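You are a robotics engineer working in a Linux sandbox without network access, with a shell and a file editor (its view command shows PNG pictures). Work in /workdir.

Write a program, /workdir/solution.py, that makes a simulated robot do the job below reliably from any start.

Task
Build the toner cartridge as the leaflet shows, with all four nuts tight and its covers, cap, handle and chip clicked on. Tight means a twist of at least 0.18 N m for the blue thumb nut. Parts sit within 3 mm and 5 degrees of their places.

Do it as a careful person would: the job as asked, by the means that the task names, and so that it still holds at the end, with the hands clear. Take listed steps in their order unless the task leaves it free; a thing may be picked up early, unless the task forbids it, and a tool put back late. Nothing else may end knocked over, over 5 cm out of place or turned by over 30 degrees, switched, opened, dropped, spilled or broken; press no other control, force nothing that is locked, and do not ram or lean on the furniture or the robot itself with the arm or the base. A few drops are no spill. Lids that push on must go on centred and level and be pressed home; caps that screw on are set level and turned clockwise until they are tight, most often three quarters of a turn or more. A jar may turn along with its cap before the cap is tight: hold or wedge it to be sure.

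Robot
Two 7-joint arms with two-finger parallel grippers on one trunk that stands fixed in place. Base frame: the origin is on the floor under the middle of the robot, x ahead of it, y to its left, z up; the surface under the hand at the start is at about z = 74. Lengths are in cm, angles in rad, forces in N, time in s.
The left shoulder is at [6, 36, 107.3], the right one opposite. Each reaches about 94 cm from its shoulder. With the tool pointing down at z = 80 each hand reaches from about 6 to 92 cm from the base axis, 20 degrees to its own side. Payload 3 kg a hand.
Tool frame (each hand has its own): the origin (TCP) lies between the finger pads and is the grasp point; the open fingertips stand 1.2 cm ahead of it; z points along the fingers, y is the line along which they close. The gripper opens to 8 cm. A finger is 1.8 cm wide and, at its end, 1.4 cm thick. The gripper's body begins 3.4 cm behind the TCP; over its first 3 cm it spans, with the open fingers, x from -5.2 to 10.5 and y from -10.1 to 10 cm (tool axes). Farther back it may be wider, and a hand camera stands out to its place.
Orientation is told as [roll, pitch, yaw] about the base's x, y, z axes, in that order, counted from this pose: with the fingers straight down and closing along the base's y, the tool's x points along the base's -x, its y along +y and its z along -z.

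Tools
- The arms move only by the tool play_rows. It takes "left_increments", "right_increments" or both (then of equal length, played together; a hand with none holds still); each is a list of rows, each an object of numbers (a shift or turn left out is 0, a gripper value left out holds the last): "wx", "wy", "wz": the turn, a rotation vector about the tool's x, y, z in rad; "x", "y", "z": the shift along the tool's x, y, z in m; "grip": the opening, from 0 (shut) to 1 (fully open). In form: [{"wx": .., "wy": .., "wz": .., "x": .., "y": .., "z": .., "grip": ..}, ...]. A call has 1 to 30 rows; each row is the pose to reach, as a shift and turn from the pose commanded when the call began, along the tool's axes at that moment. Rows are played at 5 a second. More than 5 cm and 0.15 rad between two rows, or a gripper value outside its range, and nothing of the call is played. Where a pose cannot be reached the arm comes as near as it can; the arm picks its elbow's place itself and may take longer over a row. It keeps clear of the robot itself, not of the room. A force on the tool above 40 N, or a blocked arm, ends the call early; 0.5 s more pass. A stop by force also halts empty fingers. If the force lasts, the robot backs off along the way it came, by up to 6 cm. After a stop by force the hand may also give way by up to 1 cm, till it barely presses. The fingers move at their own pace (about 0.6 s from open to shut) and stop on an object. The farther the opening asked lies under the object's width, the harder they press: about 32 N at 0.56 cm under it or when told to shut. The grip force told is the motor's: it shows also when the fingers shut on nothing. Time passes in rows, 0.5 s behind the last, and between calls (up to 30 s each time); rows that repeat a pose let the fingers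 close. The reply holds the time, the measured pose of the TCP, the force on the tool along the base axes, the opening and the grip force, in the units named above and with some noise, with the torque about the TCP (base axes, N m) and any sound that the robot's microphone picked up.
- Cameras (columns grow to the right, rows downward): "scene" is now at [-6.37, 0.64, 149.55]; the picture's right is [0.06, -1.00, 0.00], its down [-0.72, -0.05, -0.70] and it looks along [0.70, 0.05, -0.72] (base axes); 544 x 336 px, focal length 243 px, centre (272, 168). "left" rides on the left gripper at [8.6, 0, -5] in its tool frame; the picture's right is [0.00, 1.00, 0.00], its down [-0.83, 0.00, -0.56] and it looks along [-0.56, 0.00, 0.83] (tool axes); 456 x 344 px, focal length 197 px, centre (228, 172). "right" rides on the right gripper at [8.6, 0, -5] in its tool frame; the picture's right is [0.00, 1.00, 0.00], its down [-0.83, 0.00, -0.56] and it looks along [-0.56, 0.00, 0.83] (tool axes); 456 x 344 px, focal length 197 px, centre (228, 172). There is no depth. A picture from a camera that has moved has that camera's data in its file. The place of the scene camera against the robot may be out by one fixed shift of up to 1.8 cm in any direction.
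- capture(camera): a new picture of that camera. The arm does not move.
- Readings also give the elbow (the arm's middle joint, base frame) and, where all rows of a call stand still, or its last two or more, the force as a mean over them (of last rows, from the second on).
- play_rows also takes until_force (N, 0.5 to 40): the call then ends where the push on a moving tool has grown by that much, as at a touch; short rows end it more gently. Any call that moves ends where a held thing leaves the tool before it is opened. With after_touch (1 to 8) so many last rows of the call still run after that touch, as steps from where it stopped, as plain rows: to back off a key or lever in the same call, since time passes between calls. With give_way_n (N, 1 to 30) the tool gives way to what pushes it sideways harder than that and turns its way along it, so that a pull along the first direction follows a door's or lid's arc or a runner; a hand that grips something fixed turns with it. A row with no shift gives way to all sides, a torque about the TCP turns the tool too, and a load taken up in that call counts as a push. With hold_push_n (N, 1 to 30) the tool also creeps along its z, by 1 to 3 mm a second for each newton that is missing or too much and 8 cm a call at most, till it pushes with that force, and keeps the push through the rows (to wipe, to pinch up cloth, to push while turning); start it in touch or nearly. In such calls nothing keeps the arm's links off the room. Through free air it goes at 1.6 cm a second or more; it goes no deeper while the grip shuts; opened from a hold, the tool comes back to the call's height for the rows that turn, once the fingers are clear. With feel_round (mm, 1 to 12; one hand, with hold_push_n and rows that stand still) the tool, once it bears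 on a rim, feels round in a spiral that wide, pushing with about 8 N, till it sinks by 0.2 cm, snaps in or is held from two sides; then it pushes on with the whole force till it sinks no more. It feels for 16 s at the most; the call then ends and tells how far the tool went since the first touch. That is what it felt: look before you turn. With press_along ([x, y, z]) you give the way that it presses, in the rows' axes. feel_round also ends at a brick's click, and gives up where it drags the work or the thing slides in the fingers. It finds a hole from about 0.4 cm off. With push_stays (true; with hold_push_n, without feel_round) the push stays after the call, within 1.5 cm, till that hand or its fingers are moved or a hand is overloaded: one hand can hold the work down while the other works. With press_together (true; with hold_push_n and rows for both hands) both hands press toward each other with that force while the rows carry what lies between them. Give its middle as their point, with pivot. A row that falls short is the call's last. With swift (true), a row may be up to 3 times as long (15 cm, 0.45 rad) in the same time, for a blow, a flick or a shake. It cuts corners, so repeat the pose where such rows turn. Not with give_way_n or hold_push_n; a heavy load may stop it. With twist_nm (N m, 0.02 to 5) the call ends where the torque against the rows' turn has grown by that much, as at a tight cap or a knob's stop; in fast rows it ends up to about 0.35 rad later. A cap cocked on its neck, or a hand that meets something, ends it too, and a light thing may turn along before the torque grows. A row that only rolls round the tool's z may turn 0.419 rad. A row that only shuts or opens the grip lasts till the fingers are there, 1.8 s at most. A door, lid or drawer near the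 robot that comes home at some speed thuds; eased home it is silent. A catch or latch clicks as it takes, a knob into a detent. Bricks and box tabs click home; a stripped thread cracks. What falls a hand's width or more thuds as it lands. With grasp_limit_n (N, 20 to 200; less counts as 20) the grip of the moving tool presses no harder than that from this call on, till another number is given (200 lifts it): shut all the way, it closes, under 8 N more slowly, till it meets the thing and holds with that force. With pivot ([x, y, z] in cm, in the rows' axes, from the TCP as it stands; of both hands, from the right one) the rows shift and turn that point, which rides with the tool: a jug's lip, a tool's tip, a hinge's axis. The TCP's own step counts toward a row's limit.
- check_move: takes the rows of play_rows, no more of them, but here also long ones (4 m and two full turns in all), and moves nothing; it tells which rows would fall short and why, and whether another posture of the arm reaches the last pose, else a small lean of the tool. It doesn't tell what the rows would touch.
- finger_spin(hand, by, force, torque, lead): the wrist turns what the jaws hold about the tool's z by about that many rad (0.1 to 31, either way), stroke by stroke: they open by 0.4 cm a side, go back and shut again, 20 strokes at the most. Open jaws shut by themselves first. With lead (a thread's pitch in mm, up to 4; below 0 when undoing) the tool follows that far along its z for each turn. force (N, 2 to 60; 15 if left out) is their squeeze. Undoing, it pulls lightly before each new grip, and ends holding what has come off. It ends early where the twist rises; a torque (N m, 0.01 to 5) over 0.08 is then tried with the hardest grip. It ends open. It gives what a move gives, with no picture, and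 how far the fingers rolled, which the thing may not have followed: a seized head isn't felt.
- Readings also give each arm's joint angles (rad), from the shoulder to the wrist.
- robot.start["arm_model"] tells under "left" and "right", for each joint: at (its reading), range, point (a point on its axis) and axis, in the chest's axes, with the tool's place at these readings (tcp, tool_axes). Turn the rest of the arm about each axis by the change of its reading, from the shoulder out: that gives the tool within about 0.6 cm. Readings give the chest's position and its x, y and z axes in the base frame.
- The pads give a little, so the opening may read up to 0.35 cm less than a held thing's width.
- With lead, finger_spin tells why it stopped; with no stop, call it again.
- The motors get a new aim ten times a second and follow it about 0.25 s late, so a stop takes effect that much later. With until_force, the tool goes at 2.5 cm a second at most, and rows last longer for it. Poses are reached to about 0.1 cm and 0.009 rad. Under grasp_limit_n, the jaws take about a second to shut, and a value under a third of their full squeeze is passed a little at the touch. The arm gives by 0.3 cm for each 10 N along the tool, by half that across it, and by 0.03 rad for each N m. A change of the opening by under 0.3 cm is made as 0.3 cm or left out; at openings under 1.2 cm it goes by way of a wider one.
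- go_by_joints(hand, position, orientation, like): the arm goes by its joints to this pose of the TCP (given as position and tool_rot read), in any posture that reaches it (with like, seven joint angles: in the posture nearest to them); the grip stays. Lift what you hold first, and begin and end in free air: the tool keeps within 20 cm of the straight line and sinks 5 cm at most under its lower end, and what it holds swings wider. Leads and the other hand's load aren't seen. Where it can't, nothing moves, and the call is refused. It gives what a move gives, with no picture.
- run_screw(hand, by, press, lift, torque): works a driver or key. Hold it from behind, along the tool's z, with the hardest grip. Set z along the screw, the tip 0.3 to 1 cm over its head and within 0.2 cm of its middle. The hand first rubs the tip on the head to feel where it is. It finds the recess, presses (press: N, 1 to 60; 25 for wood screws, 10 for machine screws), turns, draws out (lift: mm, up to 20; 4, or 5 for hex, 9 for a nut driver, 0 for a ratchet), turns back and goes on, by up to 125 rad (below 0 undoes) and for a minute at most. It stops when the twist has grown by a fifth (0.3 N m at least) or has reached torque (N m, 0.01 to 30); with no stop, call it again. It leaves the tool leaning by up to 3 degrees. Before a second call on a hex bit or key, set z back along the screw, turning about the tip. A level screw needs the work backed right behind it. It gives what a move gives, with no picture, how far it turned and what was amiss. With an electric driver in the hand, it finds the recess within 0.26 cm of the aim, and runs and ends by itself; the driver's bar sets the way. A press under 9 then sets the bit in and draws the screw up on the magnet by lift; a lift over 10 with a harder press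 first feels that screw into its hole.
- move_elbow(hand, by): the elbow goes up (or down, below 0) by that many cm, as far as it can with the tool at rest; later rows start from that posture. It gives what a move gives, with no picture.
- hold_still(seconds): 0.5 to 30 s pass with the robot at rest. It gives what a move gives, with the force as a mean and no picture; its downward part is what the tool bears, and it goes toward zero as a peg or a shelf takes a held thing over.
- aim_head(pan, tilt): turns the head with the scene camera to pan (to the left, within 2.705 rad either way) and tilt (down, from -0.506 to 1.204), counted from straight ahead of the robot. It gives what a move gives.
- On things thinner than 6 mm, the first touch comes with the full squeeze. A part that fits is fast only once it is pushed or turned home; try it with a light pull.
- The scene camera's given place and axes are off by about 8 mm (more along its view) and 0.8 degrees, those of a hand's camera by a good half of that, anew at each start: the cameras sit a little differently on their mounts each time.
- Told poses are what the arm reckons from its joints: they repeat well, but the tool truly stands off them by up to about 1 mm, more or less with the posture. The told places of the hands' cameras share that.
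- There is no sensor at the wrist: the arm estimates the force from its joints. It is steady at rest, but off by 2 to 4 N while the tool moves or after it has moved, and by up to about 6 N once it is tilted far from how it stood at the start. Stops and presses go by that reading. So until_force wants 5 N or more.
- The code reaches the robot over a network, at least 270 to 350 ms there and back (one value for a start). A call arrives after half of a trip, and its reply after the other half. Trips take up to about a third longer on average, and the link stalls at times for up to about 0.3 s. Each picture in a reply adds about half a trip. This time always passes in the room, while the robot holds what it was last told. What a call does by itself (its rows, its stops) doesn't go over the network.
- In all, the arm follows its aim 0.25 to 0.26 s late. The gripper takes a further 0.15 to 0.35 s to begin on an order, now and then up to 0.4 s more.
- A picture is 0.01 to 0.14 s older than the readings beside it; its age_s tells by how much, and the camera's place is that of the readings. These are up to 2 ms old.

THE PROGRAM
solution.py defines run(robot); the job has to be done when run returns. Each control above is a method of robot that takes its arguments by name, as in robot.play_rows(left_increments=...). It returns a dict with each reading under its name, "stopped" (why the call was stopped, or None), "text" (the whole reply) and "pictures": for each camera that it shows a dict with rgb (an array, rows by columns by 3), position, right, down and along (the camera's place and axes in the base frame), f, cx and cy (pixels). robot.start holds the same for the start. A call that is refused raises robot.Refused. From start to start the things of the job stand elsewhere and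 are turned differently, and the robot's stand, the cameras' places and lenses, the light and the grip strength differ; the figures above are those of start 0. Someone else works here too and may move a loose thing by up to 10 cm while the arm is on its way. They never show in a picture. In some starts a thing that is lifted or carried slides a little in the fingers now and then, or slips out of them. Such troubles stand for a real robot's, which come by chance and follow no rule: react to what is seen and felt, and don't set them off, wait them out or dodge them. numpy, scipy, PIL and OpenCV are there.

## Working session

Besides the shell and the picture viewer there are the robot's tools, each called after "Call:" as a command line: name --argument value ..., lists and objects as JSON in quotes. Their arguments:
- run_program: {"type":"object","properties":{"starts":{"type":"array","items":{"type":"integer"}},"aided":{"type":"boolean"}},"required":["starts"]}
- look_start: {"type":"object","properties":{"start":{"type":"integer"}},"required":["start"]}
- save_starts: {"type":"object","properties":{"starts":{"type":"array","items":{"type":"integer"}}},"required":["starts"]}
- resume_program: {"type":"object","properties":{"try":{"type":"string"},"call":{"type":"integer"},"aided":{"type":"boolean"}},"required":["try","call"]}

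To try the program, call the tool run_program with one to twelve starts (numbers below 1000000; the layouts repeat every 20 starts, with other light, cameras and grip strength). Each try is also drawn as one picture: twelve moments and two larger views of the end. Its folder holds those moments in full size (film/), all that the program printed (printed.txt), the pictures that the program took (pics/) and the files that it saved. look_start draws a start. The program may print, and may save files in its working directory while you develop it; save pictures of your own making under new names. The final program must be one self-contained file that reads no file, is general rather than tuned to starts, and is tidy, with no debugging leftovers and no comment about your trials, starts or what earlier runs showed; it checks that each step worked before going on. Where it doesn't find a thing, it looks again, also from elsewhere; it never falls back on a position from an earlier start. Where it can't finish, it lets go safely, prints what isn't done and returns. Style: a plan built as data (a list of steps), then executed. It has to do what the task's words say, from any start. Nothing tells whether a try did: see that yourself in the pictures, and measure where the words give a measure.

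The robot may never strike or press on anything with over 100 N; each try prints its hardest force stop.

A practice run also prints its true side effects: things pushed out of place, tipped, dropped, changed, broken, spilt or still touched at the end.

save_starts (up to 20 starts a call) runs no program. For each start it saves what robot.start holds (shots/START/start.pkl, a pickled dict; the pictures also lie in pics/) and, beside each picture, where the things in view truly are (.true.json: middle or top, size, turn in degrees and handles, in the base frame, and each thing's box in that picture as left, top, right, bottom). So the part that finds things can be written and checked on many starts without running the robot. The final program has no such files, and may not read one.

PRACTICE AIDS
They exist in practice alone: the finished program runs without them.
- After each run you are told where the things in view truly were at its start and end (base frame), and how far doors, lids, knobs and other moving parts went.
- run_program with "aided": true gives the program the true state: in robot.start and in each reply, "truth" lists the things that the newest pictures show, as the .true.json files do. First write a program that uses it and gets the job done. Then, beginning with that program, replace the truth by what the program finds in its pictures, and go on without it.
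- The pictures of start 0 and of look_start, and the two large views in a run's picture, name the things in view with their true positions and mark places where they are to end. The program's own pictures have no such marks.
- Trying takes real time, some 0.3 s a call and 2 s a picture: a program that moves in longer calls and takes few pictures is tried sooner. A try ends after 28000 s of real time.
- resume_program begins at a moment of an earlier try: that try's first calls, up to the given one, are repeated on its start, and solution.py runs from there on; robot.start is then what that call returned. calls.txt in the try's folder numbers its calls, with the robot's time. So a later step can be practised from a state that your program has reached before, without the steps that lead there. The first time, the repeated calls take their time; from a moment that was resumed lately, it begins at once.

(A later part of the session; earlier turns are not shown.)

```bash
cd /workdir && cat src/85_skills.py src/90_plan.py dbg.py only.sh lg.sh
```

```text
# ---------------------------------------------------------------- taking, setting down, pressing

ATTEMPTS = 9


def examine(world, arm, part, tool):
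    """Looks closely at a part from two sides of a tool pose, and at the housing if the part is on it."""
    world.park(world.partner(arm))
    distance, pitch = (16, 0.1) if KINDS[part.name].small else (20, 0.4)
    pictures = [world.view(arm, part.centre, distance, arm.yaw(tool), pitch, aside) for aside in (-5.5, 5.5)]
    if part is not world.housing and math.dist(part.centre, world.housing.centre) < 17:
        world.refind(pictures, world.housing)
    return world.refind(pictures, part)


def take(world, part, move):
    """Closes the fingers on the part."""
    arm, tool = move.arm, move.tool()
    world.travel(arm, tool @ shift(z=-2.5), move.grip.to_take)
    arm.settle(tool @ shift(z=-2.5))
    if arm.feel(tool, 0.5, 8) and not alike(arm.tool, tool, 0.3, 0.05):
        arm.back_off(4)
        arm.shunned.append(tool)
        raise Trouble(f"the fingers met something on their way to the {part.name}")
    arm.shut()
    if abs(arm.opening + 0.1 - move.grip.width) > 0.35:
        arm.open(move.grip.to_take)
        arm.back_off()
        raise Trouble(f"the fingers did not close on the {part.name}")
    missed_by = twist(inverse(arm.tool) @ tool) * [1, 0, 1, 0, 1, 0]
    arm.held, arm.move, arm.in_hand = part, move, untwist(missed_by) @ inverse(move.grip.frame)
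    part.frame = arm.tool @ arm.in_hand


def let_go(arm):
    arm.open(arm.move.grip.to_leave)
    arm.back_off()


def place_held(arm, station):
    """The best of a station's poses for the part as it now sits in the hand, or None."""
    move = choose([arm], [Grip(inverse(arm.in_hand), arm.move.grip.width, 0.0)], station)
    return move and move.frames[0]


def set_down(world, arm, wanted):
    """Sets the held part down where wanted or, if that can no longer be done, on some berth."""
    part = arm.held
    for looked in (False, True):
        goal = place_held(arm, leaving(world, part, wanted[None]))
        if goal is None:
            goal = place_held(arm, leaving(world, part, *berths(world, part)))
        if goal is None:
            break
        world.travel(arm, shift(z=2) @ goal @ inverse(arm.in_hand))
        if not looked:
            world.check_hold(world.look(arm), arm)
    arm.feel(shift(z=TABLE - part.shape.lowest(part.frame)) @ arm.aim if goal is None else goal @ inverse(arm.in_hand),
             0.5, 7)
    let_go(arm)
    fallen = KINDS[part.name].at_rest(part.frame)
    part.frame = shift(z=part.shape.lowest(part.frame) - part.shape.lowest(fallen)) @ fallen


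def push(arm):
    """Presses straight down, harder and harder, until something clicks; returns whether it did."""
    clicks = arm.clicks
    for _ in range(9):
        clicked = arm.clicks > clicks
        stopped = arm.play(arm.path(arm.aim, shift(z=-0.25) @ arm.aim, 0.13))
        if clicked or stopped or arm.reading("ft_force")[2] > 30:
            break
    arm.play([shift(z=0.05) @ arm.tool] * 2)
    return arm.clicks > clicks


def stance(world, arms, tools, opening, extra=()):
    """The best of some tool poses, given in the housing's frame with their costs, for a hand that holds nothing."""
    grips = [Grip(tool, opening - 1.4, cost) for tool, cost in tools]
    return choose(arms, grips, Station(world.housing.frame[None], Obstacles(world.others() + list(extra)), True))


def fingertips_over(points, yaws):
    """Poses of a tool whose fingertips hang just over one of the points."""
    return [(flat(*point) @ shift(z=0.6) @ spin(Z * yaw) @ spin(Y * pitch) @ shift(z=TIP) @ DOWNWARD, 0.1 * i)
            for i, point in enumerate(points) for yaw in yaws for pitch in (-0.3, -0.15, 0, 0.15, 0.3)]


def press_home(world, seat):
    """Presses a part that lies on its seat with the closed fingertips; returns whether it clicked."""
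    clicked = False
    for points in seat.presses:
        move = stance(world, world.arms, fingertips_over(apply(seat.frame, points), np.arange(8) * math.pi / 4), 0.0)
        if move:
            world.park(world.partner(move.arm))
            world.travel(move.arm, shift(z=1) @ move.tool(), 0.0)
            clicks = move.arm.clicks
            move.arm.feel(shift(z=-0.7) @ move.tool(), 0.3, 7)
            push(move.arm)
            clicked |= move.arm.clicks > clicks
            move.arm.back_off()
    return clicked


# ---------------------------------------------------------------- mounting a part

def over_seat(world, arm, seat, height):
    """The pose of the tool that holds its part at this height over the seat."""
    return world.housing.frame @ shift(z=height - seat.release) @ arm.move.seated @ inverse(arm.in_hand)


def bring_over(world, arm, seat):
    """Carries the held part over its seat, and sees how it sits in the fingers and where the housing is."""
    part, taken = arm.held, arm.in_hand
    world.park(world.partner(arm))
    for _ in range(3):
        world.travel(arm, over_seat(world, arm, seat, seat.stops[0] + 2.5))
        picture = world.look(arm)
        world.check_hold(picture, arm)
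        if not alike(arm.in_hand, taken, 0.35, 0.08):
            goal = place_held(arm, seating(world, part, seat))
            if goal is None:
                raise Trouble(f"the {part.name} can't be mounted as it is held")
            arm.move.seated, taken = inverse(world.housing.frame) @ goal, arm.in_hand
        elif world.track(picture, world.housing):
            return
        else:
            world.oversee(arm)
    world.travel(arm, over_seat(world, arm, seat, seat.stops[0] + 2.5))


def line_up(world, arm, seat, height):
    """Brings the held part to this height, right over its seat."""
    for _ in range(3):
        arm.settle(over_seat(world, arm, seat, height), 1.0)
        picture = world.look(arm)
        world.check_hold(picture, arm, in_the_clear=False)
        world.track(picture, world.housing)
        if alike(arm.tool, over_seat(world, arm, seat, height), 0.15, 0.015):
            break
    arm.settle(over_seat(world, arm, seat, height), 1.0)


def put_on(world, arm, seat):
    """Lines the held part up over its seat and lowers it; returns whether it went all the way."""
    part, kind = arm.held, KINDS[seat.name]
    bring_over(world, arm, seat)
    for height, below in zip(seat.stops, seat.stops[1:] + (seat.release,)):
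        line_up(world, arm, seat, height)
        goal, before = over_seat(world, arm, seat, below), arm.in_hand
        stopped = arm.feel(goal, 0.3, 7)
        if seat.feels and (arm.tool[2, 3] - goal[2, 3] > 0.28 or stopped and not kind.small):
            arm.press(8, feel_round=4)
        if not kind.small:
            world.check_hold(world.look(arm), arm)
        short = part.centre[2] - apply(goal @ before, part.shape.middle)[2]
        if short > 0.3 or kind.off(before, arm.in_hand)[1] > 0.04:
            arm.go([(shift(z=seat.stops[0] + 1 - below) @ arm.tool, 1.0)])
            world.oversee(arm)
            return False
    return True


def is_on(world, part, seat):
    distance, angle = KINDS[part.name].off(part.frame, world.housing.frame @ shift(z=seat.rest) @ seat.frame)
    return distance < 0.3 and angle < (0.2 if KINDS[part.name].small else 0.06)


def next_part(world, seat):
    """The handiest loose part of the kind that the seat takes."""
    parts = [part for part in world.loose if part.name == seat.name]
    if not parts:
        parts = [unplaced(seat.name)]
        world.search(parts[0])
        world.loose += parts
    goal = world.housing.frame @ seat.frame
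    return min(parts, key=lambda part: math.dist(part.centre, goal[:3, 3]) + 30 * slant(part.frame))


def recover(world):
    """Sets down what a hand still holds, and takes the hands off the work."""
    for arm in world.arms:
        for _ in range(2):
            with contextlib.suppress(Trouble):
                if arm.held:
                    set_down(world, arm, shift(z=0.1) @ arm.move.frames[0])
                elif arm.pressing:
                    arm.back_off()


def mount(world, seat):
    """Brings a part to its seat, by as many moves as it takes, and makes sure that it sits there."""
    part, arm, clicked = next_part(world, seat), None, False
    for _ in range(ATTEMPTS):
        try:
            move = None if arm and is_on(world, part, seat) else route(world, part, seat)
            arm = move.arm if move else arm or world.nearer_arm(part.centre)
            if not examine(world, arm, part, move.tool() if move else arm.tool):
                world.search(part)
                continue
            if is_on(world, part, seat):
                break
            move = route(world, part, seat)
            if move is None:
                raise Trouble(f"no hand can move the {part.name} on")
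            if move.arm is not arm:
                continue
            take(world, part, move)
            if move.seated is None:
                set_down(world, arm, move.frames[1])
                continue
            clicks = arm.clicks
            if not any(put_on(world, arm, seat) for _ in range(3)):
                raise Trouble(f"the {part.name} would not go on")
            clicked = bool(seat.presses) and (arm.clicks > clicks or push(arm))
            let_go(arm)
            part.frame = world.housing.frame @ shift(z=seat.rest) @ seat.frame
        except Trouble as trouble:
            print(f"  {trouble}")
            recover(world)
    else:
        raise Trouble(f"the {part.name} is not home")
    world.loose.remove(part)
    world.mounted[seat] = seat.rest
    world.assemble()
    if seat.presses and not clicked and not press_home(world, seat):
        raise Trouble(f"the {part.name} did not click")


def draw_near(world, easy=72.0, farthest=3.8):
    """Slides the housing toward the robot if it stands at the end of the arms' reach."""
    housing = world.housing
    things = Obstacles([(body.shape, body.frame) for body in world.bodies if body is not housing]).points
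    for _ in range(3):
        ways = [way for way in np.arange(0, min(housing.frame[0, 3] - easy, farthest), 0.2)
                if housing.shape.distance(apply(inverse(shift(-way) @ housing.frame), things)).min() > 1.2]
        move = choose(world.arms, KINDS["housing"].grips, taking(world, housing, housing.frame))
        if not move or max(ways, default=0) < 1:
            return
        with contextlib.suppress(Trouble):
            if not examine(world, move.arm, housing, move.tool()):
                world.search(housing)
            elif alike(housing.frame, move.frames[0], 1.0, 0.05):
                move.frames[0] = housing.frame
                take(world, housing, move)
                move.arm.feel(shift(-max(ways)) @ move.arm.aim, 0.5, 15)
                let_go(move.arm)
                return


# ---------------------------------------------------------------- tightening a nut

STROKE, LEAD, NUT_OPENING, NUT_HOLD = 4.9, 0.1, 3.3, 2.0
SWEEP = Shape(step=1.0).rod((0, 0, 0), 2, (3, 30), 11.5)


def hold_down(world, arm, turning):
    """Presses on the bearing bar of the arm's side, so that the housing does not turn with a nut."""
    points = [(x, 13.3 * arm.side, END_WALL + 0.8) for x in (2, 0.5, -5.5)]
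    tools = fingertips_over(points, np.array([0, -0.3, 0.3]) - arm.side * HALF)
    move = stance(world, [arm], tools, 0.0, [(SWEEP, pose(turning))])
    if move:
        world.travel(arm, shift(z=4) @ move.tool(), 0.0)
        if not world.track(world.look(arm), world.housing):
            raise Trouble("the housing is not where it was")
        tool = world.housing.frame @ move.grip.frame
        arm.go([(shift(z=0.4) @ tool, 1.5)])
        arm.pressing = True
        arm.feel(shift(z=-0.9) @ tool, 0.25, 7)
        arm.press(15, push_stays=True)


def stroke(arm):
    """Turns the held nut as far as the wrist goes and takes it anew; returns whether the twist stopped it."""
    turn = [{"wz": STROKE * i / 12, "z": 0.0015 * i / 12} for i in range(1, 13)]
    back = [{"wz": STROKE * i / 12} for i in range(11, -1, -1)]
    rows = turn + [turn[-1], {**turn[-1], "grip": NUT_OPENING / 8}] + back + [{}, {"grip": 0.0}]
    return bool(arm.rows(rows, twist_nm=0.45))


def screw_down(world, arm, seat):
    """Runs a nut down its stud and pulls it tight; returns whether it came to that."""
    def start():
        centre = apply(world.housing.frame @ seat.frame, Z * NUT_HOLD)
        return tool_at(centre, arm.easiest_yaw(pose(centre)) + STROKE / 2)

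    world.travel(arm, shift(z=4) @ start(), NUT_OPENING + 0.5)
    if not world.track(world.look(arm), world.housing):
        raise Trouble("the housing is not where it was")
    arm.settle(shift(z=2) @ start())
    if arm.feel(start(), 0.5, 8):
        raise Trouble("the fingers met something on their way to the nut")
    arm.settle(start())
    arm.shut()
    if abs(arm.opening - 2.5) > 0.3:
        raise Trouble("the fingers did not close on the nut")
    for _ in range(2 + int(2 * math.pi * world.mounted[seat] / LEAD / STROKE)):
        if stroke(arm):
            break
    arm.open(NUT_OPENING)
    arm.settle(start())
    for _ in range(1):
        reply = arm.call("finger_spin", hand=arm.name, by=6, force=60, torque=0.25, lead=10 * LEAD)
        arm.aim = arm.tool
    return True


def height_on_stud(world, arm, seat):
    """How far above its seat the hand's camera sees a nut."""
    picture, heights = world.look(arm), np.arange(-0.1, 1.0, 0.03)
    world.track(picture, world.housing)
    frames = world.housing.frame @ pose(np.outer(heights, Z)) @ seat.frame
    world.mounted[seat] = max(heights[rating([picture], KINDS["nut"].shape, frames).argmax()], 0.0)
    world.assemble()
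    return world.mounted[seat]


def tighten(world, seat):
    """Screws down the nut that waits on this stud, while the other hand holds the housing."""
    for _ in range(4):
        stud = apply(world.housing.frame @ seat.frame, Z * NUT_HOLD)
        arms = sorted(world.arms, key=lambda arm: -arm.side * seat.frame[1, 3])
        arm = next((arm for arm in arms if arm.spare(tool_at(stud)) > 0.3), None)
        if arm is None:
            break
        try:
            other = world.partner(arm)
            if arm is arms[0] and not other.pressing:
                world.park(arm)
                hold_down(world, other, stud)
            if arm is not arms[0] or not other.pressing:
                world.park(other)
            try:
                tight = screw_down(world, arm, seat)
            finally:
                arm.open(NUT_OPENING)
                arm.back_off(4)
            if height_on_stud(world, arm, seat) < 0.3 and tight:
                return
        except Trouble as trouble:
            print(f"  {trouble}")
            recover(world)
            world.park(world.partner(arm))
            world.oversee(arm)
    raise Trouble("the nut is not tight")


# ---------------------------------------------------------------- the plan

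def roller_seat(name):
    """There is no room for fingers beside a seated roller: it is let go in the mouth of its slots."""
    x, bottom = SLOTS[name]
    mouth = END_WALL + 0.03 - bottom
    return Seat(name, flat(x, 0, bottom + 0.3, -HALF), (mouth + 0.5,), mouth, feels=False)


def bar_seat(y):
    return Seat("bar", shift(0.31, y, END_WALL), (2.45, 1.15), 0.15, feels=False)


def nut_seat(y):
    return Seat("nut", shift(STUD_X, y, 4.2 if abs(y) < 10 else 4.6), (1.6,), 0.75, rest=0.62)


LID = Seat("lid", flat(HOPPER_X, 0, 3.2, -HALF), (0.8,), 0.1,
           presses=([(0, 0, 0.8)], [(-6, -0.3, 0.8)], [(6, -0.3, 0.8)]))
METERING = Seat("metering", flat(STUD_X, 0, WALL, -HALF), (2.2,), 0.25)
NUTS = [nut_seat(y) for y in (-6.2, -13.3, 6.2, 13.3)]
GUARD = Seat("guard", flat(5.21, 0, WALL, -HALF), (0.8,), 0.12,
             presses=([(0, 2.0, 0.26)], [(-6.5, 2.0, 0.26)], [(6.5, 2.0, 0.26)]))
CHIP = Seat("chip", flat(-8.73, 9.53, 1.53, -HALF), (1.15,), 0.12, presses=([(0, -0.3, 1.48), (0, -0.6, 1.48)],))
HANDLE = Seat("handle", flat(HOPPER_X, 0, 4.0, -HALF), (1.15,), 0.12, presses=([(0, 0, 2.75)],))
CAP = Seat("cap", shift(HOPPER_X, -8.8, 4.0), (1.2,), 0.12, presses=([(0, 0, 1.42)],))

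PLAN = [
    ("find the parts", survey),
    ("set the housing within reach", draw_near),
    ("lay in the auger", mount, roller_seat("auger")),
    ("lay in the supply roller", mount, roller_seat("supply")),
    ("lay in the developer roller", mount, roller_seat("developer")),
    ("lay in the charge roller", mount, roller_seat("charge")),
    ("lay in the drum", mount, roller_seat("drum")),
    ("put on the left bearing bar", mount, bar_seat(13.3)),
    ("put on the right bearing bar", mount, bar_seat(-13.3)),
    ("click on the hopper lid", mount, LID),
    ("put on the metering bar", mount, METERING),
    *[(f"put on nut {i}", mount, seat) for i, seat in enumerate(NUTS, 1)],
    *[(f"tighten nut {i}", tighten, seat) for i, seat in enumerate(NUTS, 1)],
    ("click on the drum guard", mount, GUARD),
    ("click on the chip", mount, CHIP),
    ("click on the handle", mount, HANDLE),
    ("click on the cap", mount, CAP),
]


def run(robot):
    world = World(robot)
    for done, (title, skill, *arguments) in enumerate(PLAN):
        try:
            skill(world, *arguments)
        except (Trouble, robot.Refused) as trouble:
            print(f"Stopped: {trouble}. Not done: {'; '.join(step[0] for step in PLAN[done:])}.")
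            break
        print(f"Done: {title}.")
    recover(world)
    for arm in world.arms:
        with contextlib.suppress(Trouble):
            world.park(arm)
# ---- debugging tail (development only)
import pickle as _pk, time as _time, base64 as _b64, traceback as _tb
_STATE = None
_ONLY = None
_NM=dict(housing='housing',auger='auger',supply='supply',developer='developer',charge='charge',drum='imaging',bar='bearing',lid='lid',metering='metering',guard='guard',nut='nut',cap='cap',chip='chip',handle='handle')
class _Spy:
    def __init__(s,r):
        s._r,s.start,s.Refused=r,dict(r.start),r.Refused;s.n=0;s.truth=r.start.get('truth') or [];s.clock=r.start.get('clock',0);s.events=[];s.joints=[];s.f=open('log.txt','w');s.depth=0;s.t0=_time.time()
    def log(s,*a):
        print(f'[{s.n} {s.clock:.0f}]'+' '*s.depth,*a,file=s.f,flush=True)
    def __getattr__(s,name):
        f=getattr(s._r,name)
        def g(**k):
            try: r=f(**k)
            except s.Refused as e: s.log('REFUSED',name,e);s.n+=1;raise
            s.n+=1;s.clock=r.get('clock',s.clock)
            if r.get('truth'): s.truth=r['truth']
            if name!='capture':
                h=k.get('hand') or ('left' if 'left_increments' in k else 'right');o={q:v for q,v in k.items() if 'incr' not in q}
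                F=np.array(r[h+'_ft_force']);odd=[q for q in r if 'out of reach' in q]
                s.joints.append((s.n,h,r[h+'_joint angles'],r[h+'_position'],r[h+'_tool_rot']))
                if odd: s.log('  q',r[h+'_joint angles'])
                if 'feel_round' in k or name=='finger_spin':
                    s.log('  TEXT',{q:v for q,v in r.items() if q not in('text','pictures','truth') and not q.startswith(('left_','right_','chest','head pan'))});print(r['text'],file=open(f'text{s.n}.txt','w'))
                if r['stopped'] or r.get('heard') or odd or o or np.abs(F).max()>7 or s.verbose:
                    s.log('  .',h[0],o,'at',_r(r[h+'_position']),'F',_r(F,1),'M',_r(r[h+'_moment']),'op',r[h+'_opening'],r[h+'_finger_force'],r['stopped'] or '',r.get('heard') or '',[(q,r[q]) for q in odd] or '')
            return r
        return g
    verbose=False
def _r(v,n=2): return np.round(np.asarray(v,float),n).tolist()
def _err(b):
    c=[np.array(q['centre']) for q in _R.truth if _NM.get(b.name,'#') in q['name']]
    m=apply(b.frame,KINDS[b.name].shape.middle) if b.name in KINDS else b.centre
    return _r(min((m-x for x in c),key=np.linalg.norm)) if c else ''
def _seats(): return [s[2] for s in PLAN if s[1] is mount]
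def _snap(w):
    return dict(standing=[(b.name,b.frame) for b in w.standing.values()],loose=[(b.name,b.frame) for b in w.loose],
        mounted=[(_seats().index(s),h) for s,h in w.mounted.items()],
        arms=[dict(mount=a.mount,cast=a.cast,aim=a.aim,pressing=a.pressing,in_hand=a.in_hand,tool=a.tool,opening=a.opening,held=w.bodies.index(a.held) if a.held else None) for a in w.arms])
def _restore(w,d):
    mk=lambda n,f:Body(leaflet_shape() if n=='leaflet' else KINDS[n].shape,f,name=n)
    w.standing={n:mk(n,f) for n,f in d['standing']};w.loose=[mk(n,f) for n,f in d['loose']]
    w.mounted={_seats()[i]:h for i,h in d['mounted']}
    if w.mounted: w.assemble()
    for a,q in zip(w.arms,d['arms']):
        a.mount,a.cast,a.aim,a.pressing,a.in_hand=q['mount'],q['cast'],q['aim'],q['pressing'],q['in_hand']
        a.held=None if q['held'] is None else w.bodies[q['held']]
def _pics(ps): return [dict(call=p.call,name=p.name,camera=p.camera,cast=p.cast,hands=p.hinfo) for p in ps]
def _wrap(owner,name,after=None,before=None):
    f=owner[name] if isinstance(owner,dict) else getattr(owner,name)
    def g(*a,**k):
        b=before(*a,**k) if before else None;_R.depth+=1;t=_time.process_time()
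        try: x=f(*a,**k)
        except Trouble as e: _R.depth-=1;_R.log(name,'TROUBLE',e);raise
        _R.depth-=1
        m=after(x,b,*a,**k) if after else x
        if m is not None: _R.log(name,m,f'cpu{_time.process_time()-t:.1f}' if _time.process_time()-t>1.5 else '')
        return x
    if isinstance(owner,dict): owner[name]=g
    else: setattr(owner,name,g)
def _ev(kind,w,ps,b):
    e=dict(i=len(_R.events),kind=kind,n=_R.n,snap=_snap(w),pics=_pics(ps),body=w.bodies.index(b) if b in w.bodies else None,name=b.name,before=b.frame,truth=_R.truth);_R.events.append(e);return e
def _moved(x,e,b):
    e['after']=b.frame;d=twist(inverse(e['before'])@b.frame)
    return f"#{e['i']} {b.name} {x} {b.match:.2f}/{b.rating:.2f} d{_r(d[:3])}{_r(d[3:],3)} at{_r(b.centre)} slant{slant(b.frame):.2f} err{_err(b)}"
def _look(x,b,w,arm):
    x.call=_R.n;x.name=arm.name;x.hinfo=[(arm.opening,arm.tool),(w.partner(arm).opening,w.partner(arm).tool)]
def _mv(m): return m and f"{m.arm.name} seat={m.seated is not None} c{m.cost:.2f} w{m.grip.width} lean{[round(float(math.pi-slant(m.tool(i))),2) for i in range(len(m.frames))]} tool{_r(m.tool()[:3,3])} to{_r(m.frames[-1][:3,3])}"
def _rel(w,arm,seat):
    p=arm.held
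    return p and _r(twist(inverse(w.housing.frame@seat.frame)@p.frame)[:3])
def _patch():
    G=globals()
    _wrap(World,'look',_look)
    _wrap(World,'refind',lambda x,e,w,ps,b:_moved(x,e,b),lambda w,ps,b:_ev('refind',w,ps,b))
    _wrap(World,'check_hold',lambda x,e,w,p,a,**k:_moved('',e,a.held),lambda w,p,a,**k:_ev('hold',w,[p],a.held))
    _wrap(World,'track',lambda x,e,w,p,b:_moved(x,e,b),lambda w,p,b:_ev('track',w,[p],b))
    _wrap(World,'oversee',lambda *a:'')
    _wrap(World,'search',lambda x,e,w,b:f'{b.name} {b.merit:.2f} {_r(b.centre)} err{_err(b)}')
    _wrap(World,'travel');_wrap(Arm,'go')
    _wrap(G,'route',lambda x,b,*a:_mv(x) or 'None');_wrap(G,'stance',lambda x,b,*a,**k:_mv(x) or 'None')
    _wrap(G,'take',lambda x,b,w,p,m:f"op {m.arm.reading('opening')} f {m.arm.reading('finger_force')}")
    _wrap(G,'put_on',lambda x,b,w,arm,seat,*a:f'{x} rel{_rel(w,arm,seat)}')
    def loud(*a,**k): _R.verbose=True
    def quiet(x,*a,**k): _R.verbose=False;return x
    for n in ('push',): _wrap(G,n,quiet,loud)
    for n in ('set_down','press_home','screw_down','height_on_stud','is_on','hold_down'): _wrap(G,n,lambda x,*a,**k:str(x))
def run(robot):
    global _R
    _R=_Spy(robot);first,last=0,99
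    _R.start.setdefault('arm_model',{h:{'point':[[6,y,0]]} for h,y in(('left',36),('right',-36))})
    _R.start.setdefault('pictures',{})
    for h in('left','right'): _R.start['pictures'].setdefault(h,dict(right=X,down=Y,along=Z,position=X))
    world=World(_R);_patch()
    if '_extra' in globals(): _extra(world)
    if _STATE:
        d=_pk.loads(_b64.b64decode(_STATE));_restore(world,d['snap']);first,last=d['first'],d['last'];_R.n=d['call'];_R.log('resumed')
        for t in d.get('skip',()): pass
    states={};stop=False
    for done,(title,skill,*arguments) in list(enumerate(PLAN))[first:last+1]:
        if _ONLY and done>1 and done not in _ONLY(world.housing.frame[0,3],world.housing.frame[1,3]): continue
        _R.log(f'===== {done} {title} (wall {_time.time()-_R.t0:.0f} cpu {_time.process_time():.0f})');states[done]=dict(call=_R.n,snap=_snap(world));_pk.dump(states,open('states.pkl','wb'));t=_R.clock
        try: skill(world,*arguments)
        except (Trouble,robot.Refused) as e: print('STOP',done,title,e);_R.log('STOP',e);recover(world);stop=not _ONLY
        except Exception: print(_tb.format_exc()[-900:]);_R.log(_tb.format_exc());stop=not _ONLY
        finally: _pk.dump(_R.events,open('events.pkl','wb'));_pk.dump(_R.joints,open('joints.pkl','wb'))
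        if stop: break
        if done==0: _R.log('; '.join(f'{b.name} {b.merit:.2f} {_err(b)}' for b in world.bodies),'leaflet',_r(world.standing['leaflet'].frame[:3,3]))
    else: print('END',_R.clock)
    states[done+1]=dict(call=_R.n,snap=_snap(world));_pk.dump(states,open('states.pkl','wb'))
    recover(world)
    for arm in world.arms:
        with contextlib.suppress(Trouble): world.park(arm)
    _R.f.close()
#!/bin/bash
# only.sh "<expr of x,y -> steps>" [extra debug file]
cd /workdir; sed "s/^_ONLY = None/_ONLY = lambda x,y: $1/" dbg.py > v/dbg_o.py; python3 build.py v/dbg_o.py $2
#!/bin/bash
# lg.sh run(18_26) from-step to-step [grep -v pattern]
d=$(ls -d /workdir/runs/$(printf %03d ${1%%_*})_start${1##*_}* | head -1)
awk -v a=$2 -v b=$3 '/=====/{s=$4+0} s>=a && s<=b' $d/log.txt | grep -Ev "${4:-zzzz}" | sed -E "s/\{'twist_nm': 0.45\}/TW/; s/\{'until_force': ([0-9]+)\}/UF\1/; s/ \{\} / /; s/^\[([0-9]+) ([0-9]+)\] */\1|\2 /" | sed -E 's/stopped in row ([0-9]+) \((left|right) hand\): /STOP r\1 /; s/the force on the tool changed by as much.*tool got/force/; s/the torque grew.*/torque/; s/, /,/g; s/-0\.0([],])/0\1/g; s/([[,])0\.0([],])/\10\2/g; s/([[,-])0\./\1./g; s/check_hold/hold/; s/ slant0.00//; s/\[0,0,0\]//' | sed -E "s/'press_along': \[[^]]*\]//; s/'hold_push_n': /HP/; s/; the commanded pose is now the measured one//" | grep -v ' TEXT ' | cut -c1-${W:-190}
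```

```bash
cd /workdir && W=170 ./lg.sh 21_53 7 8 "track|UF|is_on" | head -50; echo ......; W=170 ./lg.sh 21_53 19 22 "track|UF|is_on" | head -70
```

```text
25|66 ===== 7 put on the left bearing bar (wall 101 cpu 24)
25|66 route right seat=True c4.60 w1.4 lean[.3,.3] tool[67.47,-38.2,76.61] to[74.07,17.44,77.75] 
30|75 refind #3 bar True 0.72/1.42 d[-.09,.14,.34][-.002,-.001,.001] at[72.88,-38.05,75.77] err[-.02,.05,-.13] 
30|75 route right seat=True c3.91 w1.4 lean[.3,.3] tool[67.38,-38.06,76.95] to[74.07,17.44,77.75] 
34|82 . r UF8 at [67.38,-38.08,76.94] F [-1.5,.4,0] M [-.13,-.15,.04] op 2.76 0.1   
35|84 take op 1.31 f 29.0 
37|90 hold #4 bar  0.77/0.70 d[-.23,0,-1.18][0,.267,-.002] at[73.81,17.44,81.7] slant0.26 err[-.09,.04,-1.4] 
39|93 hold #5 bar  0.75/0.61 d[1.17,-.02,-.13][-.012,.004,-.001] at[75.14,17.29,82.74] slant0.01 err[1.34,-.21,-1.56] 
41|95 hold #6 bar  0.67/0.62 d[0,-.01,.2][-.002,-.027,-.002] at[74.01,17.48,83.17] slant0.03 err[1.41,-.22,-1.33] 
43|98 hold #8 bar  0.67/0.62 d[0,.0,0] at[74.07,17.44,80.57] err[1.37,-.16,-1.33] 
44|101 . r UF7 at [67.14,18.2,80.32] F [-1.3,.4,2.9] M [-.09,-.15,-.08] op 1.31 29.4   
45|101 hold #10 bar  0.64/0.58 d[0,-.001,0] at[74.05,17.44,79.33] err[1.35,-.16,-1.37] 
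48|104 hold #11 bar  0.62/0.57 d[0,.0,0] at[74.02,17.45,79.33] err[1.32,-.15,-1.37] 
49|107 . r UF7 at [67.18,18.26,79.92] F [-.5,.5,-.4] M [.04,0,.08] op 1.31 28.9 STOP r4 force  
50|107 hold #13 bar  0.80/0.71 d[1.29,.04,.48][-.005,-.113,-.006] at[75.34,17.42,79.42] slant0.11 err[2.74,-.28,-1.48] 
53|112 refind #14 housing True 0.87/0.98 d[-.05,.16,.05][.001,-.002,-.006] at[71.43,4.5,76.91] err[-.07,.1,.01] 
53|112 oversee  
53|112 put_on False rel[.25,-15.38,9.81] cpu2.0
55|115 hold #15 bar  0.65/0.65 d[0,0,-.01][0,-.001,0] at[74.07,17.55,83.01] err[2.57,-.25,-1.79] 
58|119 hold #17 bar  0.66/0.69 d[0,0,.0][0,.0,0] at[74.13,17.37,80.49] err[2.53,-.23,-1.81] 
61|124 . r UF7 at [66.08,18.2,80.66] F [-1.7,.6,.5] M [-.03,-.07,.03] op 1.31 29.3   
62|124 hold #19 bar  0.76/0.73 d[0,.0,0] at[74.13,17.42,79.22] err[2.53,-.28,-1.78] 
63|124 hold #20 bar  0.76/0.71 d[0,0,.0] at[74.13,17.42,79.22] err[2.53,-.28,-1.78] 
64|127 . r UF7 at [66.08,18.28,80.01] F [-.6,-.5,4.0] M [.12,-.43,.16] op 1.31 29.2   
65|127 hold #22 bar  0.53/0.74 d[0,0,.0][0,-.001,0] at[74.14,17.52,78.64] slant0.01 err[2.64,-.18,-1.76] 
68|132 refind #23 housing True 0.87/0.98 d[-.06,.08,-.01][0,-.001,-.004] at[71.43,4.41,76.83] err[-.07,.01,-.07] 
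68|132 oversee  
68|132 put_on False rel[.29,-15.36,9.7] 
70|135 hold #24 bar  0.89/0.62 d[.13,.01,.52][0,.077,0] at[74.24,17.52,83.6] slant0.08 err[2.74,-.18,-1.2] 
70|135 put_on TROUBLE the bar can't be mounted as it is held
72|138 hold #25 bar  0.83/0.78 d[.24,-.01,.24][-.003,-.014,0] at[68.92,14.6,80.14] slant0.01 err[3.02,.1,-.76] 
74|142 . r UF7 at [60.24,14.42,78.08] F [-1.3,.1,1.1] M [.01,-.07,.05] op 1.31 29.1   
76|145 set_down None 
76|145 route left seat=True c2.58 w1.4 lean[.1,.1] tool[69.57,14.56,78.98] to[74.06,17.49,77.83] 
81|155 refind #26 housing True 0.87/1.00 d[0,-.04,-.01][0,-.001,-.005] at[71.43,4.37,76.82] err[-.07,-.03,-.08] 
81|155 refind #27 bar True 0.60/0.83 d[-2.57,.24,.27][-.222,-.364,-.011] at[66.07,14.87,78.16] slant0.43 err[1.37,.07,.46] 
81|155 route left seat=True c1.37 w1.4 lean[.43,0] tool[68.71,15.18,80.18] to[74.12,17.44,77.82] 
84|162 . l UF8 at [68.69,15.17,80.17] F [1.4,-.9,-.2] M [-.02,.22,.19] op 2.79 0.0   
85|164 take op 1.31 f 29.0 
87|166 hold #28 bar  0.73/0.66 d[-1.02,.02,-.04][.002,.062,-.007] at[73.17,17.61,83.0] slant0.06 err[.57,-.09,-.2] 
89|168 hold #29 bar  0.87/0.82 d[-.56,-.01,.07][-.001,-.026,.001] at[73.48,17.43,83.05] slant0.03 err[-.02,.03,-.15] 
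91|170 hold #30 bar  0.87/0.83 d[0,-.01,0][0,.0,0] at[74.09,17.45,83.02] err[-.01,.05,-.08] 
93|172 hold #32 bar  0.89/0.84 d[-.01,-.01,.01][0,0,.001] at[74.15,17.47,80.5] err[-.05,-.03,-.1] 
94|175 . l UF7 at [78.84,16.91,80.31] F [.9,-1.4,.2] M [.1,0,.06] op 1.31 28.7   
95|175 hold #34 bar  0.94/0.78 d[0,0,.01][0,.0,0] at[74.15,17.47,79.26] err[-.05,.07,-.04] 
96|175 hold #35 bar  0.94/0.77 d[0,0,0] at[74.14,17.47,79.26] err[-.06,.07,-.14] 
97|178 . l UF7 at [78.82,16.89,79.35] F [-1.3,-.6,1.3] M [.01,-.05,.1] op 1.31 28.8   
98|178 hold #37 bar  0.95/0.68 d[-.01,0,0][0,.002,.001] at[74.12,17.45,78.29] err[-.08,.05,-.11] 
98|178 put_on True rel[0,.01,.21] 
104|186 refind #38 housing True 0.91/1.06 d[.06,.03,0][.003,-.002,.004] at[71.44,4.39,76.85] err[-.06,-.01,-.05] 
......
241|500 ===== 19 click on the drum guard (wall 1367 cpu 48)
241|500 route left seat=True c2.21 w5.94 lean[.3,.3] tool[62.77,-24.45,77.3] to[77.74,3.83,77.66] 
248|515 refind #78 guard True 0.86/1.23 d[0,.02,-.04][0,0,-.002] at[62.77,-24.51,76.36] err[-.03,-.01,-.14] 
248|515 route left seat=True c2.18 w5.94 lean[.3,.3] tool[62.77,-24.46,77.26] to[77.74,3.83,77.66] 
251|522 . l UF8 at [62.73,-24.5,77.25] F [-.5,-3.3,.6] M [.34,-.09,.2] op 7.31 0.1   
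252|524 take op 5.94 f 28.9 
254|529 hold #79 guard  0.78/0.96 d[0,-.01,.02][.012,-.003,.001] at[77.85,3.94,81.83] slant0.01 err[-.05,.04,-.07] 
257|533 hold #81 guard  0.78/0.96 d[-.001,0,0] at[77.92,3.96,79.32] err[-.08,.06,-.08] 
260|536 hold #83 guard  0.75/0.96 d[0,.0,0] at[77.93,4.17,79.34] slant0.01 err[-.07,.07,-.16] 
261|538 . l UF7 at [77.9,4.18,79.93] F [-2.5,-1.8,3.9] M [.7,-.43,.24] op 5.94 28.5 STOP r3 force  
262|546 . l {HP8,,'feel_round': 4} at [77.73,4.11,79.4] F [.7,-.8,1.4] M [.04,-.08,.04] op 5.95 28.8 STOP r6 it sank and bears again,or is held from two sides  
263|546 hold #85 guard  0.80/0.98 d[0,-.01,.08][.014,-.002,0] at[77.7,4.12,78.62] slant0.01 err[0,.02,-.08] 
263|546 put_on True rel[-.09,-.07,.13] 
264|548 . l at [77.77,4.11,79.4] F [.9,-.5,2.9] M [0,-.04,0] op 5.94 29.0   
265|549 . l at [77.78,4.09,79.38] F [1.7,-1.6,7.1] M [.12,.11,.09] op 5.94 29.1   
266|550 . l at [77.82,4.08,79.38] F [-3.8,3.1,11.6] M [-.08,-.07,-.06] op 5.94 28.8   
267|552 . l at [77.82,4.07,79.37] F [-2.7,.9,15.2] M [.14,.14,.05] op 5.94 29.2   
268|553 . l at [77.82,4.06,79.37] F [-4.6,2.0,18.5] M [.18,.07,0] op 5.94 29.1   
269|554 . l at [77.83,4.05,79.36] F [-5.8,2.6,21.6] M [.1,.12,-.08] op 5.94 28.5   
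270|556 . l at [77.81,4.05,79.26] F [-7.4,3.5,25.0] M [.15,.18,-.05] op 5.94 29.4  snap 
271|557 . l at [77.84,4.04,79.26] F [-9.1,4.1,29.6] M [.19,.19,-.04] op 5.95 29.0   
272|558 . l at [77.84,4.04,79.26] F [1.2,-.6,.3] M [.04,-.05,-.03] op 5.95 29.4   
272|558 push True 
278|566 refind #86 housing True 0.66/0.76 d[.17,.01,-.01][-.001,-.001,.011] at[72.01,4.94,76.85] err[.1,.04,-.05] 
278|566 refind #87 guard True 0.83/1.27 d[-.08,-.01,.18][0,0,.01] at[77.77,4.1,78.67] err[-.13,.1,.07] 
278|566 ===== 20 click on the chip (wall 1531 cpu 52)
278|566 route None cpu2.0
282|575 refind #88 chip True 0.84/1.19 d[.11,.16,-.08][-.042,.08,-3.132] at[55.57,10.81,75.09] slant1.62 err 
282|575 route None cpu2.0
282|575 route None cpu2.2
286|585 refind #89 chip True 0.80/1.09 d[.08,-.14,1.51][-3.09,.013,.019] at[55.5,10.85,75.19] slant1.57 err 
286|585 route None cpu1.9
286|585 route None cpu1.9
290|595 refind #90 chip True 0.79/1.15 d[-.07,-.14,1.52][3.141,0,-.025] at[55.57,10.81,75.05] slant1.57 err 
290|595 route None cpu1.8
290|595 route None cpu2.0
294|605 refind #91 chip True 0.83/1.11 d[.04,-.03,1.43][-3.141,0,.026] at[55.6,10.86,75.09] slant1.57 err 
294|605 route None cpu2.0
294|605 route None cpu2.4
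298|615 refind #92 chip True 0.80/1.15 d[.06,.01,1.44][3.094,.03,-.025] at[55.53,10.88,75.06] slant1.62 err 
298|615 route None cpu1.9
298|615 route None cpu1.9
302|625 refind #93 chip True 0.83/1.16 d[-.06,-.06,-.04][-.003,.007,.012] at[55.6,10.85,75.12] slant1.62 err 
302|625 route None cpu1.9
302|625 route None cpu2.0
306|635 refind #94 chip True 0.85/1.17 d[.01,-.01,.05][-.001,-.007,.011] at[55.56,10.83,75.12] slant1.62 err 
306|635 route None cpu1.9
306|635 route None cpu2.0
310|644 refind #95 chip True 0.81/1.16 d[.02,-.07,.04][.006,.003,-.01] at[55.51,10.82,75.2] slant1.62 err 
310|644 route None cpu1.9
310|644 route None cpu2.0
314|654 refind #96 chip True 0.82/1.16 d[-.02,.02,-.04][-.012,.004,.013] at[55.55,10.83,75.17] slant1.63 err 
314|654 route None cpu2.1
314|654 STOP the chip is not home
314|654 ===== 21 click on the handle (wall 1677 cpu 100)
314|654 route left seat=True c0.91 w7.16 lean[0,.0] tool[51.46,3.72,76.32] to[67.57,5.6,78.01] 
318|663 refind #97 handle True 0.68/1.10 d[0,-.11,.03][0,0,-.007] at[51.57,3.72,75.8] err 
318|663 route left seat=True c0.93 w7.16 lean[0,.0] tool[51.57,3.72,76.35] to[67.57,5.6,78.01] 
320|668 . l UF8 at [51.57,3.65,76.38] F [.3,-1.7,-.2] M [-.01,-.05,.18] op 8.0 0.1   
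321|670 take op 7.18 f 29.1 
323|673 hold #98 handle  0.54/0.61 d[0,.02,.05][-.011,-.001,0] at[67.77,5.71,82.9] slant0.01 err 
325|676 hold #100 handle  0.58/0.70 d[0,.01,.01][-.006,.001,0] at[67.66,5.73,80.4] err 
328|681 . l UF7 at [67.53,5.75,80.46] F [-.1,-.9,1.1] M [.12,-.21,.11] op 7.18 29.3 STOP r4 force  
329|685 . l {HP8,,'feel_round': 4} at [67.31,5.56,79.88] F [-1.0,-2.1,2.5] M [.12,-.14,.05] op 7.18 29.2 STOP r6 it sank and bears again,or is held from two sides  
329|685 put_on True rel[.05,-.13,.16] 
330|687 . l at [67.35,5.56,79.87] F [-1.8,-1.6,5.1] M [.15,-.08,.04] op 7.18 28.9   
331|688 . l at [67.35,5.55,79.85] F [-4.7,.1,11.3] M [.18,.05,.02] op 7.18 28.9   
332|689 . l at [67.36,5.55,79.85] F [-6.3,.9,15.0] M [.22,.09,.02] op 7.18 28.5   
333|690 . l at [67.42,5.53,79.83] F [-6.8,1.4,20.0] M [.16,.11,.03] op 7.18 29.3   
334|692 . l at [67.41,5.54,79.73] F [-6.8,1.6,21.9] M [.1,.11,.08] op 7.18 29.0  snap 
```

```bash
cd /workdir && W=170 ./lg.sh 21_57 19 22 "track|UF|is_on" | head -80; cat v/cr.py ev.py
```

```text
173|367 ===== 19 click on the drum guard (wall 948 cpu 40)
173|367 route right seat=True c1.81 w5.94 lean[.2,.2] tool[64.68,-27.02,77.29] to[77.87,1.7,77.66] 
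179|379 refind #51 guard True 0.92/1.30 d[-.04,.01,.03][0,.0,-.001] at[64.64,-26.96,76.47] err[.04,-.06,-.03] 
179|379 route right seat=True c1.64 w5.94 lean[.2,.2] tool[64.64,-27.01,77.32] to[77.87,1.7,77.66] 
182|385 . r UF8 at [64.68,-27.03,77.36] F [-.6,1.1,1.4] M [-.03,-.09,-.19] op 7.29 0.0   
183|387 take op 5.93 f 41.0 
185|392 hold #52 guard  0.77/0.90 d[-.01,.03,-.03][.004,.004,.005] at[77.97,1.65,81.91] slant0.01 err[.07,-.05,.01] 
188|396 hold #54 guard  0.78/0.98 d[.003,0,.003] at[77.99,1.79,79.29] err[.09,-.01,-.11] 
191|401 . r UF7 at [77.8,1.79,79.95] F [0,1.9,.4] M [-.2,.03,-.08] op 5.93 41.4 STOP r3 force  
192|419 . r {HP8,,'feel_round': 4} at [77.87,1.93,79.59] F [-1.5,-.1,7.3] M [-.13,-.02,.06] op 5.93 40.5   
193|419 hold #56 guard  0.87/0.96 d[0,-.01,.01][.007,-.002,0] at[77.94,1.94,78.67] slant0.01 err[.04,.04,-.03] 
193|419 put_on True rel[-.16,.05,.15] 
194|420 . r at [77.9,1.93,79.58] F [-.9,.8,12.8] M [-.22,.25,-.18] op 5.93 41.3   
195|422 . r at [77.92,1.93,79.57] F [-3.5,-2.0,15.8] M [-.23,.26,-.1] op 5.93 40.8   
196|423 . r at [77.95,1.95,79.58] F [-6.3,-3.5,20.6] M [-.25,.2,-.07] op 5.93 40.7   
197|424 . r at [77.95,1.95,79.56] F [-4.1,-1.6,22.2] M [-.24,.2,-.08] op 5.93 41.0   
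198|426 . r at [77.98,1.93,79.48] F [-6.7,-3.1,25.7] M [-.24,.16,.01] op 5.93 41.3  snap 
199|427 . r at [77.99,1.94,79.48] F [-8.6,-4.1,28.9] M [-.27,.15,.04] op 5.93 41.1   
200|428 . r at [77.99,1.93,79.48] F [1.9,3.1,6.6] M [-.16,.06,-.11] op 5.93 40.6   
200|428 push True 
206|436 refind #57 housing True 0.67/0.83 d[.23,.24,.02][.002,-.004,-.005] at[72.12,2.04,76.92] err[.11,.04,.02] 
206|436 refind #58 guard True 0.88/1.30 d[-.16,.16,.05][.033,.008,-.001] at[78.02,1.92,78.56] slant0.03 err[.02,-.08,-.04] 
206|436 ===== 20 click on the chip (wall 1175 cpu 43)
206|436 route right seat=False c1.78 w2.58 lean[0,.0] tool[56.65,15.01,76.03] to[57.53,-.16,75.28] 
210|444 refind #59 chip True 0.69/1.04 d[.06,-.09,.07][0,-.004,0] at[56.71,15.07,75.13] slant1.57 err 
210|444 route left seat=False c4.83 w2.58 lean[.26,.91] tool[56.73,15.33,76.09] to[52.42,4.69,74.94] 
210|444 route left seat=False c4.78 w2.58 lean[.26,.91] tool[56.73,15.33,76.09] to[52.46,4.84,74.94] 
215|457 refind #60 chip True 0.75/1.00 d[-.05,-.02,-.06][0,.009,0] at[56.67,15.01,75.15] slant1.57 err 
215|457 route left seat=False c4.30 w2.58 lean[.26,.91] tool[56.69,15.27,76.11] to[54.7,11.91,74.94] 
219|465 . l UF8 at [56.67,15.25,76.07] F [1.4,.3,-1.9] M [0,.31,.05] op 4.02 0.0   
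220|467 take op 2.54 f 40.5 
222|472 hold #61 chip  0.62/0.64 d[0,-.05,0][-.003,0,0] at[54.51,12.11,77.66] slant0.40 err 
224|476 . l UF7 at [55.12,11.65,76.15] F [2.0,1.0,-.5] M [-.07,.25,-.06] op 2.54 40.6   
226|480 set_down None 
226|480 route left seat=True c1.32 w2.58 lean[0,.0] tool[54.16,12.2,76.41] to[64.26,11.65,75.61] 
230|485 refind #62 chip True 0.64/0.79 d[0,-.46,-.19][0,0,.014] at[54.91,11.77,75.22] err 
230|485 route left seat=True c1.46 w2.58 lean[0,.0] tool[54.56,11.97,76.22] to[64.26,11.65,75.61] 
234|492 . l UF8 at [54.59,11.97,76.21] F [.2,1.2,-.3] M [-.1,.09,-.05] op 3.94 0.2   
235|494 take op 2.54 f 41.0 
237|496 hold #63 chip  0.85/1.07 d[.05,.34,-.5][-.493,0,.002] at[64.96,11.65,79.28] slant0.49 err 
237|496 put_on TROUBLE the chip can't be mounted as it is held
239|500 hold #64 chip  0.85/1.07 d[0,.0,0] at[54.87,11.79,77.35] slant0.01 err 
241|504 . l UF7 at [53.47,12.64,76.25] F [-.1,1.8,-1.2] M [-.16,0,.11] op 2.54 41.4   
243|507 set_down None 
243|507 route left seat=True c1.35 w2.58 lean[0,.0] tool[54.56,11.97,76.35] to[64.26,11.65,75.61] 
247|512 refind #65 chip True 0.80/0.81 d[-.09,-.59,1.33][-3.043,.024,-.001] at[54.5,12.1,75.21] slant3.04 err 
247|512 route left seat=False c3.37 w2.58 lean[.82,.13] tool[54.72,11.98,76.4] to[55.07,12.24,75.95] 
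249|518 . l UF8 at [54.62,11.99,76.36] F [2.6,.8,-.8] M [-.04,.15,-.04] op 4.02 0.1   
250|520 take op 2.54 f 41.1 
252|526 hold #66 chip  0.80/0.81 d[0,.0,0] at[54.41,11.98,77.57] slant2.09 err 
254|530 . l UF7 at [55.32,12.35,76.36] F [1.5,.7,-1.1] M [.02,.16,-.06] op 2.54 40.9   
256|534 set_down None 
256|534 route left seat=False c4.07 w2.58 lean[.26,.91] tool[54.27,12.03,76.19] to[51.88,4.84,74.94] 
261|543 refind #67 chip True 0.85/1.09 d[-.06,-.16,.64][0,-3.136,0] at[55.3,12.41,75.07] slant1.57 err 
261|543 route left seat=False c1.54 w2.58 lean[0,.0] tool[55.3,12.41,76.07] to[55.16,12.27,75.28] 
264|554 . l UF8 at [55.28,12.43,76.11] F [2.2,1.6,-.4] M [-.16,.24,-.07] op 3.94 0.0   
265|555 take op 2.54 f 41.8 
268|562 hold #68 chip  0.62/0.86 d[.03,-.23,-.98][.147,.003,.004] at[55.36,12.36,76.95] slant1.72 err 
270|566 . l UF7 at [53.71,11.87,76.85] F [1.8,3.4,-.3] M [-.29,.23,-.01] op 2.54 41.0   
272|569 set_down None 
272|569 route left seat=False c3.77 w2.58 lean[.26,.91] tool[54.2,11.99,76.28] to[52.46,4.84,74.94] 
276|573 refind #69 chip True 0.80/0.95 d[-.06,-.22,2.26][-3.142,0,-.011] at[53.69,11.89,75.1] slant1.57 err 
276|573 route left seat=False c1.47 w2.58 lean[0,.0] tool[53.69,11.89,76.1] to[55.16,12.27,75.28] 
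278|579 . l UF8 at [53.71,11.89,76.06] F [2.2,1.4,-.9] M [-.11,.21,-.08] op 3.94 0.1   
279|580 take op 2.54 f 41.1 
282|587 hold #70 chip  0.90/0.56 d[.08,.43,.77][.163,-.007,-.003] at[53.79,11.92,76.99] slant1.40 err 
284|591 . l UF7 at [55.0,12.15,76.66] F [.2,-.4,-1.6] M [.1,.01,-.05] op 2.54 40.4   
286|594 set_down None 
286|594 route left seat=False c3.93 w2.58 lean[.26,.91] tool[54.23,11.99,76.23] to[51.88,4.84,74.94] 
291|604 refind #71 chip True 0.89/1.07 d[-.09,.13,.57][0,-3.14,0] at[55.37,12.26,75.13] slant1.57 err 
291|604 route left seat=False c1.40 w2.58 lean[0,.0] tool[55.37,12.26,76.13] to[57.53,.28,75.28] 
296|618 . l UF8 at [55.43,12.27,76.15] F [.8,2.1,1.1] M [-.2,.21,-.09] op 3.94 0.1   
297|619 take op 2.54 f 41.3 
300|626 hold #72 chip  0.72/0.77 d[.08,.02,-.28][.069,-.002,-.007] at[57.11,.09,77.31] slant1.64 err 
302|630 . l UF7 at [56.63,.05,76.43] F [2.2,1.3,-1.6] M [-.2,.13,-.09] op 2.54 40.7   
304|634 set_down None 
304|634 route left seat=False c3.58 w2.58 lean[.26,.91] tool[56.67,-.03,76.32] to[54.7,11.91,74.94] 
308|638 refind #73 housing True 0.71/0.90 d[.38,-.06,.06][.001,-.003,-.012] at[72.49,1.98,76.98] slant0.01 err[.08,.08,.08] 
308|638 refind #74 chip True 0.76/0.97 d[-.11,-.22,.19][0,.006,0] at[56.7,.09,75.14] slant1.57 err 
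308|638 route left seat=False c4.30 w2.58 lean[.26,.91] tool[56.45,.01,76.11] to[54.74,12.05,74.94] 
# raw crops of events: python3 v/cr.py cols half RUN ev...
import sys;sys.path.insert(0,'/workdir')
from ev import *
a=sys.argv[1:];cols=int(a[0]);half=float(a[1]);ims=[];S=int(os.environ.get('S',240))
for x in a[2:]:
    if '_' in x: run=x;continue
    e,w,ps,b=event(run,int(x));b.frame=e.get('after',b.frame)
    for p in ps:
        c=p.project(b.centre[None])[0];r=half*p.focal/np.linalg.norm(b.centre-p.eye);s=S/2/r
        M=np.array([[s,0,S/2-s*c[0]+(s-1)/2],[0,s,S/2-s*c[1]+(s-1)/2]])
        im=cv2.warpAffine((255*(p.rgb/255)**.8).astype(np.uint8)[:,:,::-1],M,(S,S),flags=cv2.INTER_CUBIC)
        if not os.environ.get('RAW'):
            pts,px,n=p.edges_of(b.shape,b.frame,w.others(b))
            for q in px: cv2.circle(im,tuple(((q-c)*s+S/2).round().astype(int).tolist()),1,(0,0,255),-1)
        im=np.ascontiguousarray(im[::-1,::-1]);cv2.putText(im,f'{x}',(3,14),0,.5,(0,0,0),2);cv2.putText(im,f'{x}',(3,14),0,.5,(255,255,255),1);ims.append(im)
tile(ims,'v/e.png',cols)
# replay of logged events
from dev import *
import dev, json
from PIL import Image
class FR:
    def __init__(s): s.start=load('shots/0/start.pkl')
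exec(open('/workdir/dbg.py').read().split('def _pics')[0].split('def _r(')[1].join(['def _r(','']))
_NM=dict(housing='housing',auger='auger',supply='supply',developer='developer',charge='charge',drum='imaging',bar='bearing',lid='lid',metering='metering',guard='guard',nut='nut',cap='cap',chip='chip',handle='handle')
def terr(e,b):
    c=[np.array(q['centre']) for q in e['truth'] if _NM.get(b.name,'#') in q['name']]
    return min((b.centre-x for x in c),key=np.linalg.norm).round(2) if c else None
def rd(run): return run if os.path.isdir(run) else sorted(glob.glob(f"/workdir/runs/{int(run.split('_')[0]):03d}_start{run.split('_')[1]}*"))[0]
@functools.lru_cache(None)
def events(run): return load(rd(run)+'/events.pkl')
@functools.lru_cache(None)
def picmap(run):
    c=[int(l.split()[0]) for l in open(rd(run)+'/calls.txt') if 'capture' in l]
    f=sorted((x[:-4] for x in glob.glob(rd(run)+'/pics/*.png')),key=lambda x:int(os.path.basename(x).split('_')[0]))
    return dict(zip(c[::-1],f[::-1]))
def picture(run,q):
    f=picmap(run)[q['call']];d=json.load(open(f+'.json'));d['rgb']=np.array(Image.open(f+'.png').convert('RGB'))
    p=Picture(d,q['camera'],q['cast'],[(hand_shape(q['hands'][0][0],False),q['hands'][0][1]),(hand_shape(q['hands'][1][0]),q['hands'][1][1])]);p.name=q['name'];p.tool=q['hands'][0][1];return p
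def event(run,i):
    e=events(run)[i];w=World(FR());_restore(w,e['snap'])
    for a,q in zip(w.arms,e['snap']['arms']):
        a.news[a.name+'_position']=q['tool'][:3,3];a.news[a.name+'_tool_rot']=Rotation.from_matrix(q['tool'][:3,:3]@np.diag([-1.,1,-1])).as_euler('xyz');a.news[a.name+'_opening']=q['opening']
    b=w.bodies[e['body']] if e['body'] is not None else Body(KINDS[e['name']].shape,e['before'],name=e['name'])
    return e,w,[picture(run,q) for q in e['pics']],b
def show(items,s=1.5,cols=2,crop=None,out='v/e.png',pad=25):
    ims=[]
    for run,i in items:
        e,w,ps,b=event(run,i);b.frame=e.get('after',b.frame)
        ims+=[overlay(p,[b],w.others(b),s=s,crop=crop,pad=pad) for p in ps]
    tile(ims,out,cols)
if __name__=='__main__':
    a=sys.argv[1:];s=float(a[0]);items=[];run=None
    for x in a[2:]:
        if '_' in x: run=x
        else: items.append((run,int(x)))
    show(items,abs(s),int(a[1]),'auto' if s<0 else None)
```

```bash
cd /workdir && export OMP_NUM_THREADS=1 OPENBLAS_NUM_THREADS=1 && S=250 python3 v/cr.py 6 2.6 21_57 59 61 62 63 64 65 66 67 68 69 70 72 && cp v/e.png v/e1.png && python3 ev.py 1.5 2 21_53 4 5
```

```text
(no output)
```

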